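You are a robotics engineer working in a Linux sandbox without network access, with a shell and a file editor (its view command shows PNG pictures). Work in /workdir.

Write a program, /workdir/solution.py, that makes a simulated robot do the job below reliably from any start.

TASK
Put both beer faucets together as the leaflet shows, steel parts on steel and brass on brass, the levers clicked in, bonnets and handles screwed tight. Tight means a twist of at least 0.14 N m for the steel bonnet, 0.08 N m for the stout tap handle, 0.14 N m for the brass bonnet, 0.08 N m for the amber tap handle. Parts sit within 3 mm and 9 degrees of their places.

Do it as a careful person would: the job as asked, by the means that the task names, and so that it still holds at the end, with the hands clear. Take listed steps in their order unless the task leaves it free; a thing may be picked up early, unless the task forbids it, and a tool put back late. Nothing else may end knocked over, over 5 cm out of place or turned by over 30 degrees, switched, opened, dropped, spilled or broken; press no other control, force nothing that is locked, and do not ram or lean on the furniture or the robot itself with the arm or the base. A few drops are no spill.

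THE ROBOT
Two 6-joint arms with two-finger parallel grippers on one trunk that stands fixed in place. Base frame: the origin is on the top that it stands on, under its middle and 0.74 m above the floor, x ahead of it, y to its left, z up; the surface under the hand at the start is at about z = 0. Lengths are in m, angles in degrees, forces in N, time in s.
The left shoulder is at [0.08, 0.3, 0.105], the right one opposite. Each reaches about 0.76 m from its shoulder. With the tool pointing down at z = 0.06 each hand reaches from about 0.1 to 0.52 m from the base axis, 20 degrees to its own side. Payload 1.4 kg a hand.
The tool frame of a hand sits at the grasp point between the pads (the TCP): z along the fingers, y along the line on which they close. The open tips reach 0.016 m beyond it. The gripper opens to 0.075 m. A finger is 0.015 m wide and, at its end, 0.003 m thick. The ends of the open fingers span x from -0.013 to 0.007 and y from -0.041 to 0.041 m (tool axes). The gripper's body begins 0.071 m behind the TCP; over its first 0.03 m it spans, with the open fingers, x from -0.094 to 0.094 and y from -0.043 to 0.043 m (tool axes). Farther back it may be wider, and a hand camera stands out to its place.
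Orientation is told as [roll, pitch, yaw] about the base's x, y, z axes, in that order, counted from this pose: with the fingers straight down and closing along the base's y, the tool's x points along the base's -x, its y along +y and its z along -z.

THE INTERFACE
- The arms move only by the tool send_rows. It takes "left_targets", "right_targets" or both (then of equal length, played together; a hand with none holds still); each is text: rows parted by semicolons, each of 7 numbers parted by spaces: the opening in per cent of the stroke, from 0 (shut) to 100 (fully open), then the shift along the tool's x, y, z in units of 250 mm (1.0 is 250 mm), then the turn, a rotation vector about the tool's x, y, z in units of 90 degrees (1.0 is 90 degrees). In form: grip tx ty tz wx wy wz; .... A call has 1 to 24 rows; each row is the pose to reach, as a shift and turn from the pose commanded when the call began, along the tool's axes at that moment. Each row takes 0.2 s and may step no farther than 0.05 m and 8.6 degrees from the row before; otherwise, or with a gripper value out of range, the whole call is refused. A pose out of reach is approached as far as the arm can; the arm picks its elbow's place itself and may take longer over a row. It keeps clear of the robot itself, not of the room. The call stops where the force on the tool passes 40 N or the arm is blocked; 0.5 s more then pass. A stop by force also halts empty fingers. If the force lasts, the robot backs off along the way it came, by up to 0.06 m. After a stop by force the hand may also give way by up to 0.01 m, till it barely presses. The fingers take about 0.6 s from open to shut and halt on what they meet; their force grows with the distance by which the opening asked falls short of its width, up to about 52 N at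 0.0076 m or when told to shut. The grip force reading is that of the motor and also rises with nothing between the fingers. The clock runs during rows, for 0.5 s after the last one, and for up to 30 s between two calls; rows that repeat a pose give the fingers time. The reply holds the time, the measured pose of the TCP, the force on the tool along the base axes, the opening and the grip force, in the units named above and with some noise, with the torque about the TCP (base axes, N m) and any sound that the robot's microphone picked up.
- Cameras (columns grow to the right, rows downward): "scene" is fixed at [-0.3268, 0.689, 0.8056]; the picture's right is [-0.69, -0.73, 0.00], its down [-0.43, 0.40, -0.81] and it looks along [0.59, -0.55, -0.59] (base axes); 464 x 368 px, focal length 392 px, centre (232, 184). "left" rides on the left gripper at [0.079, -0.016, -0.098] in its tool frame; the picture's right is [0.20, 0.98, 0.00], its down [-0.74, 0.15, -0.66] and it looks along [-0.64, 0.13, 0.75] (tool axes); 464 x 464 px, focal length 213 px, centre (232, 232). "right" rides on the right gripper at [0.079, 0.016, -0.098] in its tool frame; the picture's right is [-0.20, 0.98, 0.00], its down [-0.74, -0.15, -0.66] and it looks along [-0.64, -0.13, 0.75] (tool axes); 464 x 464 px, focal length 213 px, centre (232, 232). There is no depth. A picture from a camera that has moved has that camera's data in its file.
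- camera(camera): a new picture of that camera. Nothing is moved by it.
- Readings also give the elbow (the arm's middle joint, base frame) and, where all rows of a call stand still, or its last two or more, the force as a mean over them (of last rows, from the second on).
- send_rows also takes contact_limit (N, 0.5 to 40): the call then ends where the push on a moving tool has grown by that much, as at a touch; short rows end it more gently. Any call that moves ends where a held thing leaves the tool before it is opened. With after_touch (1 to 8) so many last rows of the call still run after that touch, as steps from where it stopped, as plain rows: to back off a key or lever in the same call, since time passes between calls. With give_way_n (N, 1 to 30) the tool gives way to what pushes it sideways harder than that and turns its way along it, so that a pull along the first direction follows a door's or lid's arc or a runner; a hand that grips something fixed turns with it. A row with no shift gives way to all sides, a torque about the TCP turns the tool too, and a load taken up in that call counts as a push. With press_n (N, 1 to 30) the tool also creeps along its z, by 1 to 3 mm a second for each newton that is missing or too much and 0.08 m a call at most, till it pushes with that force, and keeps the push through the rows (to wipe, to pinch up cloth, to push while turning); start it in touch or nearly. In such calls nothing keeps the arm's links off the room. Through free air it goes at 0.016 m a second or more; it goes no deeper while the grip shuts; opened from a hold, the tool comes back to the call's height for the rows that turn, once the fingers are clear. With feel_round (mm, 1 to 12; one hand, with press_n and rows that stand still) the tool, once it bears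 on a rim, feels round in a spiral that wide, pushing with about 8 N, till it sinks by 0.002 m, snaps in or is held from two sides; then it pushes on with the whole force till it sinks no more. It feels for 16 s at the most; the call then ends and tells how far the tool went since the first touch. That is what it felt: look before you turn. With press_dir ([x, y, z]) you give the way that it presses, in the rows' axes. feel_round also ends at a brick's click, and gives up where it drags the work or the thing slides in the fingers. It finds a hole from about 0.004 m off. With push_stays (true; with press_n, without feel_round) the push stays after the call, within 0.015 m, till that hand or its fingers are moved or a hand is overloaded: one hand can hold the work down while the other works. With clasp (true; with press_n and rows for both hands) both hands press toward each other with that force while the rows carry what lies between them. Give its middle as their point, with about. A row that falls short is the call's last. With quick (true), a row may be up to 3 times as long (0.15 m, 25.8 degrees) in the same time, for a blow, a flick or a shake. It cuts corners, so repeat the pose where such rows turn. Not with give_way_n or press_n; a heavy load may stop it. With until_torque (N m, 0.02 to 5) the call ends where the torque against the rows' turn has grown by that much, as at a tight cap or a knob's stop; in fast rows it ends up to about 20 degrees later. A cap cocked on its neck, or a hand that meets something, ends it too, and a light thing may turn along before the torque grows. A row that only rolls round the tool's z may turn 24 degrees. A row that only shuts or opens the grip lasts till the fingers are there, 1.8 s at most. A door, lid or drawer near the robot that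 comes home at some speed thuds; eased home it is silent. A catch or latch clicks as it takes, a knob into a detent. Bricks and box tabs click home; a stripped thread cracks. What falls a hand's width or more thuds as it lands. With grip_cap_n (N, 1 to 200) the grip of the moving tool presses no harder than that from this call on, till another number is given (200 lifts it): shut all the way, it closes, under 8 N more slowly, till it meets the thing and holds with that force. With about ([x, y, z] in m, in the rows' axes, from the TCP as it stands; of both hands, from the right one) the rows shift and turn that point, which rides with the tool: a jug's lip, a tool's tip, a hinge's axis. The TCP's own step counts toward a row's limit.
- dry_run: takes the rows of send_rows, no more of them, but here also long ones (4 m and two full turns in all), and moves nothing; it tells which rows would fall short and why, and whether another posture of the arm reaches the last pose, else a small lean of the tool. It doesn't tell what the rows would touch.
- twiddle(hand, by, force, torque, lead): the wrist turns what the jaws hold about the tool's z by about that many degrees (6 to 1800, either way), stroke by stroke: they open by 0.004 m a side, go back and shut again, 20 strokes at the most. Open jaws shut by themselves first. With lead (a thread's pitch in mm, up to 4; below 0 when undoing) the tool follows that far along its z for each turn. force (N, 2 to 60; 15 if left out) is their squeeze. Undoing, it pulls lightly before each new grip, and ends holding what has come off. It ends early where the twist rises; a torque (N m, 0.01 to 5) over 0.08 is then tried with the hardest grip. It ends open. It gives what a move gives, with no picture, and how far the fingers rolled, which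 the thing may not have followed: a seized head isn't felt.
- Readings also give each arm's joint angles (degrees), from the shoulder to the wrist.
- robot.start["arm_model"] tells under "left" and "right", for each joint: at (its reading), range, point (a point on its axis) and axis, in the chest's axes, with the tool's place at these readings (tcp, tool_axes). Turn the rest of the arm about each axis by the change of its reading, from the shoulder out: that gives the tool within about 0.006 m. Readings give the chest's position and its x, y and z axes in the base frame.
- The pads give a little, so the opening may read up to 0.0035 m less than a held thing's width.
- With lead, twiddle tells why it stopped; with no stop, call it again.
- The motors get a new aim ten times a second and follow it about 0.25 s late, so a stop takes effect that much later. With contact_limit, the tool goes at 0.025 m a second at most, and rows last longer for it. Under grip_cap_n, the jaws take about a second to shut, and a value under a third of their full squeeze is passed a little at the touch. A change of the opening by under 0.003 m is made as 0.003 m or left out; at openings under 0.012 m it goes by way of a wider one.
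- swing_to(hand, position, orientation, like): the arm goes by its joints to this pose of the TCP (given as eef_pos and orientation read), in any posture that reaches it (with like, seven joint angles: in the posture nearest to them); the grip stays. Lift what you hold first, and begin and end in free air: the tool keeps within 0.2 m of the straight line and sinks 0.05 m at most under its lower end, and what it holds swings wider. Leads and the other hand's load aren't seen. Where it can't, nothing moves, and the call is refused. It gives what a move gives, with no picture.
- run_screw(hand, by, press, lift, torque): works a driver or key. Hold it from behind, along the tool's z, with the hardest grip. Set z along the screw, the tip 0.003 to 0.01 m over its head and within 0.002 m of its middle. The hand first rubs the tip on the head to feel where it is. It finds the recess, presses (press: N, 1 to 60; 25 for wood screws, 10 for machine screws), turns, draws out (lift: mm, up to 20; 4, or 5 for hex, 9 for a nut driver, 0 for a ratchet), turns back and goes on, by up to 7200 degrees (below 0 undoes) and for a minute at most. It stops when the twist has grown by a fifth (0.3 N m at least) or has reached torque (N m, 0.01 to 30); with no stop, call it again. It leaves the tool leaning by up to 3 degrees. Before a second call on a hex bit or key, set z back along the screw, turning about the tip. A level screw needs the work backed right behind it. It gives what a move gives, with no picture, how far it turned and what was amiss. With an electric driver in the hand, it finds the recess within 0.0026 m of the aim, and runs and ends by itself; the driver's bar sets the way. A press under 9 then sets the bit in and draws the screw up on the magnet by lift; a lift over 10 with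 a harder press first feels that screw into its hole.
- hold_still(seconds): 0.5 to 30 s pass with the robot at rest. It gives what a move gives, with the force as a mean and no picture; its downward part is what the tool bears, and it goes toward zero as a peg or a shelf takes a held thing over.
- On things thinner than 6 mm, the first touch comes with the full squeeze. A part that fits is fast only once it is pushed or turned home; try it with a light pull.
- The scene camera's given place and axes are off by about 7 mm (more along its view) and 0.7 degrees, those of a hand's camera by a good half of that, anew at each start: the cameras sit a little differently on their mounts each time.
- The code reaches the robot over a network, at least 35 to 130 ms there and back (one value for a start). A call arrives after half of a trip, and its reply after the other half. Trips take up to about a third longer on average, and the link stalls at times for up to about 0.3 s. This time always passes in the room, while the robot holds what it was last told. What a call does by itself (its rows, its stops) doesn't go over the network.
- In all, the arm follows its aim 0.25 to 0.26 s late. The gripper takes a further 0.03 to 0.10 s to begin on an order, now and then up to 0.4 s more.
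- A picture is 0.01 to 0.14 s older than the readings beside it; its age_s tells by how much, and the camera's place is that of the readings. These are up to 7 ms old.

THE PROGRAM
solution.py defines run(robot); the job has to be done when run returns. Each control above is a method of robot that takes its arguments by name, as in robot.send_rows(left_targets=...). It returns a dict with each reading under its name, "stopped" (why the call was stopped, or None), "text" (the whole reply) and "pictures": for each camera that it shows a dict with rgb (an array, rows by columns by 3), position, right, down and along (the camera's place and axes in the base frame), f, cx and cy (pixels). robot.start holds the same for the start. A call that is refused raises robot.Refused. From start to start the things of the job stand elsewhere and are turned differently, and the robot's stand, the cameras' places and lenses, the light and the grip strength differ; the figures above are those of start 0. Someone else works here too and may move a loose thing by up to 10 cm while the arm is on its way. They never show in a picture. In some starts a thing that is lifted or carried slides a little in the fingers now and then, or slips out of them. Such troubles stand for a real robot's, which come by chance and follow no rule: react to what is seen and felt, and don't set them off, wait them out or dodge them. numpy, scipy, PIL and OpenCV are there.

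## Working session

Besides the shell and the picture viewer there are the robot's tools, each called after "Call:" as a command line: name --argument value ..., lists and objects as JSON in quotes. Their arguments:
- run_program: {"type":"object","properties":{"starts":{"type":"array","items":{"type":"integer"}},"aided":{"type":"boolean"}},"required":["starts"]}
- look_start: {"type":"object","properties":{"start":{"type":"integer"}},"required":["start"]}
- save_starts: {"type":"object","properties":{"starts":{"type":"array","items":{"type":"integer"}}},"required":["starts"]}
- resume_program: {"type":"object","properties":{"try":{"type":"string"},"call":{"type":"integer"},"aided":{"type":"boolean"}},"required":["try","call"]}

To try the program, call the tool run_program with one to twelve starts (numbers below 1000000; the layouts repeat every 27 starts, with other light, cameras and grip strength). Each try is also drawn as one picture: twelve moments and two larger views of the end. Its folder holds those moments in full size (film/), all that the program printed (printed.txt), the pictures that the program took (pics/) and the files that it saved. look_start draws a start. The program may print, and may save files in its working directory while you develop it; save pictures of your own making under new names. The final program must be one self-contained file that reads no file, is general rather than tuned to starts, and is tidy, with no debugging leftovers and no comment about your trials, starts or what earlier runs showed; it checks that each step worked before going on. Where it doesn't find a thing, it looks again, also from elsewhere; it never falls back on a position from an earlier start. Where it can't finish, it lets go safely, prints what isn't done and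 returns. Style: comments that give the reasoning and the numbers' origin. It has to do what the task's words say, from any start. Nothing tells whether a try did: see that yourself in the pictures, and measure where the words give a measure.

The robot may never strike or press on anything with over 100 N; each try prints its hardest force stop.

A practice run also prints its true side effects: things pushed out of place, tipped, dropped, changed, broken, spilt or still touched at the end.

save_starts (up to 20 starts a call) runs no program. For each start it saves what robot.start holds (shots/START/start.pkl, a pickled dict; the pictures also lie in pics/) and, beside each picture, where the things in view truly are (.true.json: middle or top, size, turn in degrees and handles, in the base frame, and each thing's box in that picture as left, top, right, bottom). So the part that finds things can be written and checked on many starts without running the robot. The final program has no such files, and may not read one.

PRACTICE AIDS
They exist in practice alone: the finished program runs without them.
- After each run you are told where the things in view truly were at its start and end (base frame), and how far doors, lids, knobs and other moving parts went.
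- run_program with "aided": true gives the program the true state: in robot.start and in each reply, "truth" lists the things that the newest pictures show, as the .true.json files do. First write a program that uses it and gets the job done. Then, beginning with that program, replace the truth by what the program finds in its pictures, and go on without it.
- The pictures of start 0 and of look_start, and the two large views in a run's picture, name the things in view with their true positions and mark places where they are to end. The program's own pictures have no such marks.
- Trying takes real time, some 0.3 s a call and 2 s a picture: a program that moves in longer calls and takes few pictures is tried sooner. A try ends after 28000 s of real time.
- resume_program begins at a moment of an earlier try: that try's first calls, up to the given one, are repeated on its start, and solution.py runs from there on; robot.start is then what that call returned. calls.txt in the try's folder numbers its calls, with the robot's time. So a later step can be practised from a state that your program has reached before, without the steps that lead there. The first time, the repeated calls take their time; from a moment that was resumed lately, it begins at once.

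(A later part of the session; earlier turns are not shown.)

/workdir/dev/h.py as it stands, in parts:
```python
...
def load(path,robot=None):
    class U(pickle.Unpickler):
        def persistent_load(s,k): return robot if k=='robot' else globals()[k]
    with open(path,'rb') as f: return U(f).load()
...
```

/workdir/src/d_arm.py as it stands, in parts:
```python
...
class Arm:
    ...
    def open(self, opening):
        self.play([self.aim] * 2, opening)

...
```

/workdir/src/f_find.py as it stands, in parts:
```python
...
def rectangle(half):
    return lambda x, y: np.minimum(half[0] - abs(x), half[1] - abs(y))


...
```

```bash
cd /workdir; for f in dev/mk.sh dev/res.sh dev/h.py dev/r1.py dev/x9.py dev/x10.py dev/lib.py dev/sub.py dev/an14.py dev/an15.py dev/an16.py; do echo "#### $f"; cat $f; done
```

```text
#### dev/mk.sh
#!/bin/bash
cd /workdir; cat src/*.py dev/h.py "$@" > solution.py
#### dev/res.sh
#!/bin/bash
# res.sh TRY N [extra file]: build a solution that resumes from checkpoint N of that try
cd /workdir; cat > tmp/res.py <<EOT
def run(robot):
    r=Proxy(robot); job,r.n,r.truth=load('/workdir/runs/$1/ck$2.pkl',r); steps(job,$2)
EOT
dev/mk.sh dev/r1.py tmp/res.py $3; grep "^CK $2 " runs/$1/log.txt
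#### dev/h.py

# ---------------- dev harness (not part of the final program) ----------------
import pickle,os,time,sys
np.set_printoptions(precision=2,suppress=True,linewidth=200)
VERBOSE=False
class Proxy:
    def __init__(s,robot):
        s.r=robot; s.start=robot.start; s.Refused=robot.Refused; s.n=0; s.truth={}; s.last=robot.start; s.log=[]; s.note(robot.start)
    def note(s,rep):
        if 'time' in rep: s.last=rep
        s.seen=rep.get('truth') or []
        if isinstance(s.seen,dict): s.seen=s.seen.get('things',[])
        for t in s.seen:
            L=s.truth.setdefault(t['name'],[]); two=t['name'] in('lever seat','bearing cup','drying board')
            if not two: L[:]=[t]; continue
            d=[np.linalg.norm(np.array(o['centre'])-t['centre']) for o in L]
            if d and min(d)<0.01: L[int(np.argmin(d))]=t
            else: L.append(t)
    def __getattr__(s,name):
        f=getattr(s.r,name)
        def call(**k):
            s.n+=1; rep=f(**k); s.note(rep)
            if name=='dry_run' and 'short' in rep['text'] and VERBOSE: print('DRY',rep['text'][:260],len(str(k).split(';')),str(k).split(';')[-1])
            return rep
        return call
class P_(pickle.Pickler):
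    def persistent_id(s,o):
        if isinstance(o,Proxy): return 'robot'
        if isinstance(o,Shape): return next(n for n in('SEAT','CUP','COLLAR','BONNET','LEVER','HANDLE') if globals()[n].length==o.length)
        if isinstance(o,type) and globals().get(o.__name__) is o and o.__name__!='Rotation': return o.__name__
        return None
def dump(o,path):
    with open(path,'wb') as f: P_(f).dump(o)
def load(path,robot=None):
    class U(pickle.Unpickler):
        def persistent_load(s,k): return robot if k=='robot' else globals()[k]
    with open(path,'rb') as f: return U(f).load()
def startno(): return os.path.basename(os.getcwd()).split('start')[-1]
def checkpoint(job,name):
    r=job.scene.robot; job.scene.calibration.sightings=[]; dump((job,r.n,r.truth),f'/workdir/ck/{name}_{startno()}.pkl'); print('CK',name,os.path.basename(os.getcwd()),'call',r.n,'t',r.last['time'])
def restore(robot,name):
    r=Proxy(robot); job,r.n,r.truth=load(f'/workdir/ck/{name}_{startno()}.pkl',r); return job
def snap(view,name): cv2.imwrite(name+'.png',view.rgb[...,::-1].astype(np.uint8))

def log(*a): print(*a,file=LOGF,flush=True)
LOGF=open('log.txt','w') if 'start' in os.path.basename(os.getcwd()) else sys.stdout
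HOOKS={}
def hook(name,*a):
    if name in HOOKS: HOOKS[name](*a)
TN={'amber handle':'amber tap handle','stout handle':'stout tap handle','first cup':'bearing cup','second cup':'bearing cup','first seat':'lever seat','second seat':'lever seat'}
def true_of(robot,part,near):
    L=[t for t in robot.seen if t['name']==TN.get(part.name,part.name)]
    return min(L,key=lambda t:np.linalg.norm(t['centre']-near)) if L else None
def overlay(v,items,name,half=40,z=6):
    c=v.pixels(items[0][1]+items[0][2]*min(items[0][0].length/2,0.03))
    M=np.array([[z,0,z*(half-c[0])],[0,z,z*(half-c[1])]]); im=cv2.warpAffine(v.rgb,M,(2*half*z,)*2,flags=cv2.INTER_CUBIC).clip(0,255).astype(np.uint8)[...,::-1].copy()
    for (shape,place,axis),col in zip(items,[(0,0,255),(0,255,0),(255,255,0)]):
        axes=axes_about(axis); e=shape.edges((v.place-place)@axes,1.5*MM).moved(place,axes)
        for a in v.pixels(e.points)@M[:,:2].T+M[:,2]: cv2.circle(im,tuple((a*16).astype(int)),14,col,-1,cv2.LINE_AA,4)
    cv2.imwrite(name+'.png',im)
#### dev/r1.py
import traceback
STEPS=[(k,i) for k in('seat','lever','cup','bonnet','collar','handle') for i in(0,1)]
def h_hold(h,view,hold,tag='hold'):
    r=h.scene.robot; f,a=hold.part_pose(h.arm); mid=f+a*h.part.shape.length/2; t=true_of(r,h.part,mid); name=f'{r.n:04d}_{tag}'
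    overlay(view,[(h.part.shape,*h.hold.part_pose(h.arm)),(h.part.shape,f,a)],name,*((120,2) if h.part.is_rod else (40,6)))
    v=copy.copy(view); v.rgb=v.rgb.astype(np.uint8); dump((v,h.part,h.hold,hold,h.arm.pose(),t),name+'.pkl')
    if t: log('  true',tag,(mid-t['centre'])/MM,'tilt %.0f/%d'%(np.arccos(a[2])/DEG,t['tilt']))
def h_over(job,faucet):
    h=job.hands; h_hold(h,job.scene.look(h.arm),h.hold,'over')
class Halt(Exception): pass
def h_straight(job,part,views,f,a):
    r=job.scene.robot; t=true_of(r,part,part.middle())
    for k,v in enumerate(views): overlay(v,[(part.shape,part.foot,UP),(part.shape,f,a)],f'{r.n:04d}_straight{k}',120,2)
    if t: log('  true straight',t['centre'],t['tilt'],t['yaw'])
def h_watch(h,views,hold):
    r=h.scene.robot; f,a=hold.part_pose(h.arm); mid=f+a*h.part.shape.length/2; t=true_of(r,h.part,mid); name=f'{r.n:04d}_watch'
    for k,v in enumerate(views): overlay(v,[(h.part.shape,*h.hold.part_pose(h.arm)),(h.part.shape,f,a)],name+str(k),120,2)
    vs=[v.showing(v.rgb.astype(np.uint8)) for v in views]; dump((vs,h.part,h.hold,hold,h.arm.pose(),t),name+'.pkl')
    if t: log('  true watch',(mid-t['centre'])/MM,'tilt %.0f/%d'%(np.arccos(a[2])/DEG,t['tilt']))
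def h_mishap(job,trouble):
    r=job.scene.robot; log('MISHAP',r.n,trouble,'|',' < '.join(f.name for f in traceback.extract_tb(trouble.__traceback__)[::-1][:4]),''.join(job.arms[1].heard[-3:]+job.arms[-1].heard[-3:]))
    dump((job,r.n,r.truth),f'mis{r.n}.pkl')
def rel(job,part):
    r=job.scene.robot; T={t['name']:t for t in r.seen}; h=T.get(TN.get(part.name,part.name)); l=T.get(part.faucet.metal+' lever')
    return h and (l and round(h['yaw']-l['yaw'])%360,h['yaw'],h['tilt'],h['centre'])
def h_twist(job,part): log('   rel',rel(job,part))
_tighten=Job.tighten
def tighten(job,part): h_twist(job,part); return _tighten(job,part)
Job.tighten=tighten
HOOKS.update(twist=h_twist,hold=h_hold,over=h_over,straight=h_straight,watch=h_watch,mishap=h_mishap)
def steps(job,first=0,last=12):
    r=job.scene.robot
    for n,(kind,i) in list(enumerate(STEPS))[first:last]:
        f=job.faucets[i]; log('=====',n,kind,f.metal,'call',r.n,'t',r.last['time'])
        if n==max(first,6): r.camera(camera='scene')
        try:
            if not job.insist(job.fit,kind,f): log('GAVE UP'); print('GAVE UP',n); return
        except Halt: return
        except Exception: traceback.print_exc(); log(traceback.format_exc()); return
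        p=job.part_for(kind,f); a=min(job.arms.values(),key=lambda a:level_distance(a.pose()[0],f.rim)); snap(a.look(),f'{r.n:04d}_done'); t=true_of(r,p,p.middle())
        if t: log('  done',t['centre'],t['tilt'],(p.middle()-t['centre'])/MM)
        dump((job,r.n,r.truth),f'ck{n+1}.pkl'); log('CK',n+1,r.n)
    if last<12: return
    for f in job.faucets: job.insist(job.finish,f)
    for a in job.arms.values(): job.room.park(a)
    log('END',r.n,r.last['time'])
def run(robot):
    job=Job(Proxy(robot)); job.look_over(); job.scene.calibration.sightings=[]; r=job.scene.robot
    dump((job,r.n,r.truth),'ck0.pkl'); log('CK',0,r.n,[p.name for p in job.scene.parts if p.foot is None]); steps(job)
#### dev/x9.py
_steps=steps
def steps(job,first): _steps(job,first,first+NSTEPS)
#### dev/x10.py
def steps(job,first):
    r=job.scene.robot; room=job.room; part=job.part_for('cup',job.faucets[0]); rng=np.random.default_rng(0); out=[]
    for side in (1,-1):
        arm=job.arms[side]; job.hands.inspect(arm,part); C=[]
        for lean in range(-28,40,6):
            for bank in (-24,-14,0,14,24):
                hold=Hold.from_end(lean*DEG,4*MM,bank*DEG); tcps,axes=hold.tool(part.foot,FACINGS); q=arm.motors_for(tcps,axes)
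                for k in np.flatnonzero((joint_room(q)>3*DEG)):
                    g=guard_gap(side,q[k])
                    if g<-15*MM: continue
                    P,R=room.balls(arm,q[k],0.025,NO_LOAD); c=(room.distance(P[4:],[part.name])-R[4:]).min()
                    if c>-3*MM: C.append((lean,bank,k,g,c,hold))
        log(arm.name,len(C))
        for i in rng.permutation(len(C))[:70]:
            lean,bank,k,g,c,hold=C[i]; tcp,axes=hold.tool(part.foot,FACINGS[k]); way=LIFT*(UP+(side<0)*unit((part.foot-arm_foot(side))*[1,1,0]))
            T=np.array([tcp+way,tcp+15*MM*UP,tcp+7*MM*UP,tcp,tcp-8*MM*UP]); q=arm.motors_for(T,np.array([axes]*5))
            if joint_room(q).min()<0: continue
            aims=np.r_[np.linspace(arm.aim,q[0],13)[1:],q[1:]]
            try: txt=r.dry_run(**arm.rows(aims,0.025))['text']
            except r.Refused as e: continue
            m=re.search(r'short: row ([\d, ]+) \(row \d+: ([^)]*)',txt)
            log(lean,bank,'f%.0f'%(FACINGS[k]/DEG),'g%.0f c%.0f'%(g/MM,c/MM),(q[3]/DEG).round().astype(int),m and (m.group(1),m.group(2)[:70]))
            out.append((side,aims,job.arms[-side].motors.copy(),txt))
    pickle.dump(out,open('dry.pkl','wb'))
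#### dev/lib.py
import glob,sys
sys.path.insert(0,'/workdir/dev')
for _f in sorted(glob.glob('/workdir/src/*.py'))+['/workdir/dev/h.py']: exec(compile(open(_f).read(),_f,'exec'))
import plot
if 'Job' not in globals():
    class Job: pass
def use(f): exec(compile(open('/workdir/dev/'+f).read().split('\nif __name__')[0].split('\n',1)[1],f,'exec'),globals())
def ld(k,name='sur'):
    job,n,truth=load(f'/workdir/ck/{name}_{k}.pkl'); job.truth=truth
    for v in getattr(job,'views',[]): v.rgb=v.rgb.astype(np.float32)
    return job
import json
def viewof(job,path,width=0.075):
    sc=job.scene; d=json.load(open(path[:-4]+'.json')); d['rgb']=cv2.imread(path)[...,::-1]; v=View(d); side=1 if 'left' in os.path.basename(path) else -1
    p,a=camera_mount(side); ax=v.axes@a.T; v.motors=inverse(side,v.place-ax@p,ax); v.side=side; v.trail=np.zeros(6); v.opening=width
    v.postures={s:(v.motors if s==side else o.motors,width) for s,o in sc.arms.items()}
    return sc.prepare(v)
def panel(v,part,name,half=30,z=6):
    c=v.pixels(part.middle()); M=np.array([[z,0,z*(half-c[0])],[0,z,z*(half-c[1])]]); out=[]
    for im in (v.rgb[...,::-1],np.dstack([255*part.share(v.paints)*(1-0.5*v.blocked)]*3)):
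        im=cv2.warpAffine(im.astype(np.float32),M,(2*half*z,)*2,flags=cv2.INTER_CUBIC).clip(0,255).astype(np.uint8).copy(); axes=axes_about(part.axis); e=part.outline(v,part.foot,axes).moved(part.foot,axes)
        for a in v.pixels(e.points)@M[:,:2].T+M[:,2]: cv2.circle(im,tuple((a*16).astype(int)),14,(0,0,255),-1,cv2.LINE_AA,4)
        out.append(im)
    return np.vstack(out)
def pic(run,call):
    """path of the picture taken at this call number of calls.txt"""
    C=[int(l.split()[0]) for l in open(f'{run}/calls.txt') if 'camera' in l]
    P=[p for p in sorted(glob.glob(f'{run}/pics/*.png'),key=lambda p:int(os.path.basename(p).split('_')[0])) if not os.path.basename(p).startswith('000')]
    return P[len(P)-len(C)+C.index(call)]
#### dev/sub.py
def _p(f): return '/workdir/'+(f if '.' in f else f'src/{f}.py')
def sub(f,a,b,n=1):
    f=_p(f); s=open(f).read(); assert a in s,(f,a); open(f,'w').write(s.replace(a,b) if n==0 else s.replace(a,b,n))
def cut(f,a,b,new):
    f=_p(f); s=open(f).read(); i=s.index(a); j=s.index(b,i) if b else len(s); open(f,'w').write(s[:i]+new+s[j:])
#### dev/an14.py
import sys,time; exec(open('/workdir/dev/lib.py').read())
job,n,truth=load('/workdir/runs/064_start11/mis826.pkl'); sc=job.scene
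name=sys.argv[1]; p=next(p for p in sc.parts if p.name==name); p.faucet=None
for q in sc.parts: sc.put(q,None)
sc.room.solids['robot']=robot_solids(); sc.room.solids['boards']=[]
for a in sc.arms.values(): a.errors=a.errors*0
Y=np.arange(-0.43,-0.16,0.02)
print('   ',' '.join('%8.0f'%(y/MM) for y in Y))
for x in (0.08,0.105,0.115,0.13,0.145):
    row=[]
    for y in Y:
        f=np.array([x,y,0])
        if sc.room.distance((f+2*MM*UP)[None],[name])[0]<p.shape.radius: row.append('       #'); continue
        sc.put(p,f); t=time.time(); P=job.planner.picks(p,sc.arms.values()); dt=time.time()-t
        g=max([guard_gap(k.arm.side,k.arm.motors_for(*k.tool(p))) for k in P[:60]],default=0)
        row.append('%s%s%3.0f/%-2.0f'%(P[0].arm.name[0],'b' if P[0].hold.bank else ' ',10*P[0].merit,min(g/MM,99)) if P else '       -')
    print('%3.0f'%(x/MM),' '.join(row),'%.1f'%dt,flush=True)
#### dev/an15.py
exec(open('/workdir/dev/lib.py').read())
D=[(-1,a,t) for a,op,t,*_ in pickle.load(open('runs/059_start0/dry.pkl','rb'))]; N0=len(D)
D+=[(s,a,t) for s,a,o,t in pickle.load(open('runs/067_start3/dry.pkl','rb'))]
R=[]
for i,(s,a,t) in enumerate(D):
    m=re.search(r'short: row ([\d, ]+) \(row \d+: ([^;]*); short by ([\d.]+) m and ([\d.]+)',t)
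    bad=[int(x)-1 for x in m.group(1).split(',')] if m else []
    R.append((s,a,bad,m and m.group(2),m and float(m.group(3)),m and float(m.group(4)),i>=N0))
if __name__=='__main__':
    import collections; print(collections.Counter(r[3] for r in R))
    for s,a,bad,why,d,ang,new in R:
        if new and bad[0]==12:
            T,A=forward(s,a[11:]); u=np.linalg.norm(T[1]-T[0]); q=a[11]+(a[12]-a[11])*(1-d/u)
            print(s,bad[-1],d,'%.0f'%(u/MM),(guard_gap(s,np.r_[a[11:],[q]])/MM).round().astype(int),(forward(s,q)[0]/MM).round().astype(int),(T[3]/MM).round().astype(int))
    print(collections.Counter(round(r[4]/np.linalg.norm(np.diff(forward(r[0],r[1][r[2][0]-1:r[2][0]+1])[0],axis=0)),1) for r in R if r[2] and r[2][0]>8 and not r[6]))
#### dev/an16.py
import sys
exec(open('/workdir/dev/an15.py').read().split("if __name__")[0])
OPS=[op for a,op,*_ in pickle.load(open('runs/059_start0/dry.pkl','rb'))]+[0.025]*200
mode=sys.argv[1]
OK=[];EQ=[];BAD=[]
for (s,a,bad,why,d,ang,new),op in zip(R,OPS):
    T,A=forward(s,a); k=bad[0] if bad else len(a); o={'cur':0.024 if new else 0.075,'row':op,'const':0.075}[mode]
    for j in range(max(k-2,0),k): OK.append((s,T[j],A[j],o))
    if bad and k>(11 if new else 7) and ang==0:
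        u=np.linalg.norm(T[k]-T[k-1])
        if d<0.93*u: EQ.append((s,T[k]+(T[k-1]-T[k])*d/u,A[k],o))
        BAD.append((s,T[k],A[k],o))
pack=lambda L:[np.array(x) for x in zip(*L)]
OK,EQ,BAD=pack(OK),pack(EQ),pack(BAD); print(len(OK[0]),len(EQ[0]),len(BAD[0]))
NF=3
def gaps(x,S):
    s,T,A,o=S; x=x*MM; B=x[6:].reshape(-1,4)
    P=np.broadcast_to(B[:,:3],(len(s),len(B),3)).copy(); P[:,NF:,1]+=o[:,None]/2; P=np.concatenate([P,P[:,NF:]*[1,-1,1]],1); r=np.r_[B[:,3],B[NF:,3]]; P[:,:,1]*=s[:,None]
    at=T[:,None]+P@A.swapaxes(1,2); at[...,1]=abs(at[...,1]); at-=ARM_PLATE
    plate=np.linalg.norm(at-np.clip(at,(x[0],-x[1],x[2]),(x[0],x[1],x[2])),axis=-1)
    post=np.linalg.norm(at-np.clip(at,(x[5],0,0),(x[5],0,x[3])),axis=-1)-x[4]
    return np.concatenate([plate-r,post-r],1)/MM
def res(x,x0):
    return np.r_[gaps(x,EQ).min(1),np.minimum(gaps(x,OK).min(1)+1,0),np.maximum(gaps(x,BAD).min(1),0),(x-x0)/40]
best=[]
rng=np.random.default_rng(0)
X0=np.array([0,71,45,135,22,0, 92,-19,-113,50, -59,0,-69,103, 0,0,0,50, -11,5,-38,60, -5,0,0,54.])
for t in range(8):
    x0=X0+rng.normal(0,10,len(X0))*(t>0); r=least_squares(res,x0,args=(X0,),loss='soft_l1',max_nfev=60); best.append((r.cost,r.x))
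for c,x in sorted(best,key=lambda b:b[0])[:2]:
    g=gaps(x,EQ); print(mode,'%.0f'%c,x[:6].round(),x[6:].reshape(-1,4).round().tolist(),'eq pct',np.percentile(g.min(1),[2,10,50,90,98]).round(1),'ok',np.percentile(gaps(x,OK).min(1),[0,1,3]).round(1),np.bincount(g.argmin(1)))
```

```bash
cd /workdir; ls shots; ls shots/0 shots/0/pics 2>/dev/null | head; ls runs/064_start3 | head -50; cat dev/plot.py | head -40; cat dev/an13.py
```

```text
0
1
10
11
12
13
2
3
4
5
6
8
9
shots/0:
pics
start.pkl

shots/0/pics:
000_left.json
000_left.png
000_left.true.json
000_right.json
000_right.png
0216_hold.pkl
0216_hold.png
0221_over.pkl
0221_over.png
0237_done.png
0259_hold.pkl
0259_hold.png
0287_hold.pkl
0287_hold.png
0292_over.pkl
0292_over.png
0306_done.png
0325_hold.pkl
0325_hold.png
0330_over.pkl
0330_over.png
0363_done.png
0384_hold.pkl
0384_hold.png
0390_over.pkl
0390_over.png
0423_done.png
0758_hold.pkl
0758_hold.png
0763_over.pkl
0763_over.png
0772_done.png
1002_hold.pkl
1002_hold.png
1211_hold.pkl
1211_hold.png
1255_hold.pkl
1255_hold.png
1464_hold.pkl
1464_hold.png
1533_hold.pkl
1533_hold.png
1734_hold.pkl
1734_hold.png
1788_hold.pkl
1788_hold.png
2015_hold.pkl
2015_hold.png
2078_hold.pkl
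2078_hold.png
2276_hold.pkl
2276_hold.png
2333_hold.pkl
2333_hold.png
2555_hold.pkl
import cv2,numpy as np
COL=[(0,0,220),(0,150,0),(220,0,0),(0,160,220),(200,0,200),(160,160,0),(0,0,0)]
def plot(ys,title='',w=400,h=240,xs=None,dots=True):
    im=np.full((h,w,3),255,np.uint8); ys=[np.asarray(y,float) for y in ys]
    xs=[np.arange(len(y)) for y in ys] if xs is None else [np.asarray(x,float) for x in xs]
    lo,hi=min(np.nanmin(y) for y in ys),max(np.nanmax(y) for y in ys); hi+=1e-9; a,b=min(x.min() for x in xs),max(x.max() for x in xs)+1e-9
    if lo<0<hi: yy=int(h-15-(0-lo)/(hi-lo)*(h-35)); cv2.line(im,(0,yy),(w,yy),(200,200,200))
    for k,(x,y) in enumerate(zip(xs,ys)):
        p=np.c_[35+(x-a)/(b-a)*(w-45),h-15-(y-lo)/(hi-lo)*(h-35)]; p=p[np.isfinite(p).all(1)].astype(np.int32)
        if dots!='only': cv2.polylines(im,[p],False,COL[k%7],1,cv2.LINE_AA)
        if dots:
            for q in p: cv2.circle(im,tuple(map(int,q)),2,COL[k%7],-1)
    for t,p in[(title,(60,12)),('%.3g'%hi,(0,25)),('%.3g'%lo,(0,h-15)),('%.3g'%a,(35,h-2)),('%.3g'%b,(w-45,h-2))]: cv2.putText(im,t,p,0,0.4,(0,0,0))
    return im
def grid(ims,cols,path='/workdir/tmp/m.png'):
    h=max(i.shape[0] for i in ims); w=max(i.shape[1] for i in ims)
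    W=np.zeros((h*((len(ims)+cols-1)//cols),w*cols,3),np.uint8)
    for k,i in enumerate(ims): W[h*(k//cols):h*(k//cols)+i.shape[0],w*(k%cols):w*(k%cols)+i.shape[1]]=i
    cv2.imwrite(path,W)
import sys; exec(open('/workdir/dev/lib.py').read())
def explore(job,part,gap=3.1*MM,op=8*MM):
    room=job.room
    for arm in room.arms.values():
        out=[]
        for lean in range(-28,40,6):
            for bank in range(-40,41,8):
                axes=tool_axes(FACINGS,lean*DEG,bank*DEG); w=2*part.shape.radius+op
                tips=np.concatenate([on_finger(TIP_CORNERS,f,2*part.shape.radius) for f in(-1,1)])
                mid=TIP_CORNERS.mean(0); tcps=part.foot-axes@mid
                low=(tcps[:,None]+tips@axes.swapaxes(1,2))[...,2].min(1); tcps[:,2]+=part.foot[2]+gap-low
                q=arm.motors_for(tcps,axes); jr=joint_room(q)
                for k in np.flatnonzero(jr>2*DEG):
                    P,R=room.balls(arm,q[k],w,NO_LOAD)
                    best=min([((s.distance(P[4:])-R[4:]).min(),n,4+(s.distance(P[4:])-R[4:]).argmin()) for n,S in room.solids.items() if n!=part.name for s in S]+[((P[4:,2]-R[4:]+5*MM*(R[4:]<5*MM)).min(),'floor',4+(P[4:,2]-R[4:]).argmin())])
                    out.append((guard_gap(arm.side,q[k]),best,lean,bank,FACINGS[k],q[k],jr[k],room.clearance(arm,q[k],w,NO_LOAD,[part.name],True)[0]))
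        print(arm.name,len(out))
        for g,best,lean,bank,f,q,jr,c in sorted([o for o in out if o[1][0]>-1*MM],key=lambda o:-min(o[0],20*MM)-min(o[1][0],5*MM))[:14]:
            print(' guard %.0f clear %.1f lean %d bank %d facing %.0f room %.0f'%(g/MM,c/MM,lean,bank,f/DEG,jr/DEG),(q/DEG).round().astype(int),'%s %.1f ball %d'%(best[1],best[0]/MM,best[2]))
if __name__=='__main__':
    job,n,truth=load(sys.argv[1]); p=next(p for p in job.scene.parts if p.name==sys.argv[2]); print(p.foot/MM); explore(job,p)
```

```bash
cd /workdir; cat > tmp/a.py <<'EOF'
import json,glob,numpy as np,cv2
S=2.0
im=np.full((int(0.62*1000*S*0.6),int(1.1*1000*S*0.6),3),255,np.uint8); S*=0.6
def px(p): return (int((0.55-p[1])*1000*S),int((0.57-p[0])*1000*S))
for s in(1,-1): cv2.rectangle(im,px((0.0255,0.3*s-0.099)),px((0.0945,0.3*s+0.099)),(0,0,0),1)
cv2.circle(im,px((0,0)),int(51*S),(0,0,0),1)
R=[]
for d in sorted(glob.glob('shots/*'),key=lambda d:int(d.split('/')[1])):
    k=int(d.split('/')[1]); T=json.load(open(d+'/pics/000_scene.true.json')); T=T['things'] if isinstance(T,dict) else T
    n=0
    for t in T:
        nm=t['name']; c=t.get('centre')
        if c is None: continue
        ring=any(w in nm for w in('seat','cup','collar','bonnet')); rod='lever' in nm and 'seat' not in nm or 'handle' in nm
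        if ring or rod:
            n+=1; col=(0,0,220) if ring else (220,0,0)
            cv2.circle(im,px(c),3,col,-1); cv2.putText(im,str(k),(px(c)[0]+3,px(c)[1]),0,0.33,col); R.append((k,nm,c))
    print(k,n,end='; ')
cv2.imwrite('tmp/m.png',im)
print()
for k,nm,c in sorted(R,key=lambda r:r[2][0])[:22]: print(k,nm,c)
EOF
python3 tmp/a.py
```

```text
0 8; 1 9; 2 6; 3 7; 4 10; 5 9; 6 10; 8 11; 9 10; 10 10; 11 6; 12 10; 13 10; 
10 lever seat [0.007, -0.161, 0.005]
13 brass collar [0.071, 0.039, 0.007]
5 lever seat [0.08, 0.099, 0.005]
10 steel lever [0.083, -0.133, 0.007]
5 steel collar [0.086, -0.001, 0.007]
11 steel bonnet [0.089, -0.121, 0.009]
10 brass collar [0.095, 0.014, 0.007]
13 brass bonnet [0.098, 0.427, 0.009]
4 bearing cup [0.102, 0.139, 0.006]
6 steel bonnet [0.102, -0.132, 0.009]
8 brass bonnet [0.106, 0.017, 0.009]
4 brass collar [0.117, -0.173, 0.007]
8 lever seat [0.125, -0.102, 0.005]
12 brass collar [0.126, -0.067, 0.007]
13 brass lever [0.126, 0.025, 0.007]
9 steel bonnet [0.129, -0.21, 0.009]
6 steel collar [0.131, 0.065, 0.007]
13 bearing cup [0.131, -0.25, 0.006]
1 steel bonnet [0.133, -0.151, 0.009]
5 brass bonnet [0.146, 0.268, 0.009]
13 lever seat [0.146, -0.143, 0.005]
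1 stout tap handle [0.147, 0.002, 0.013]
```

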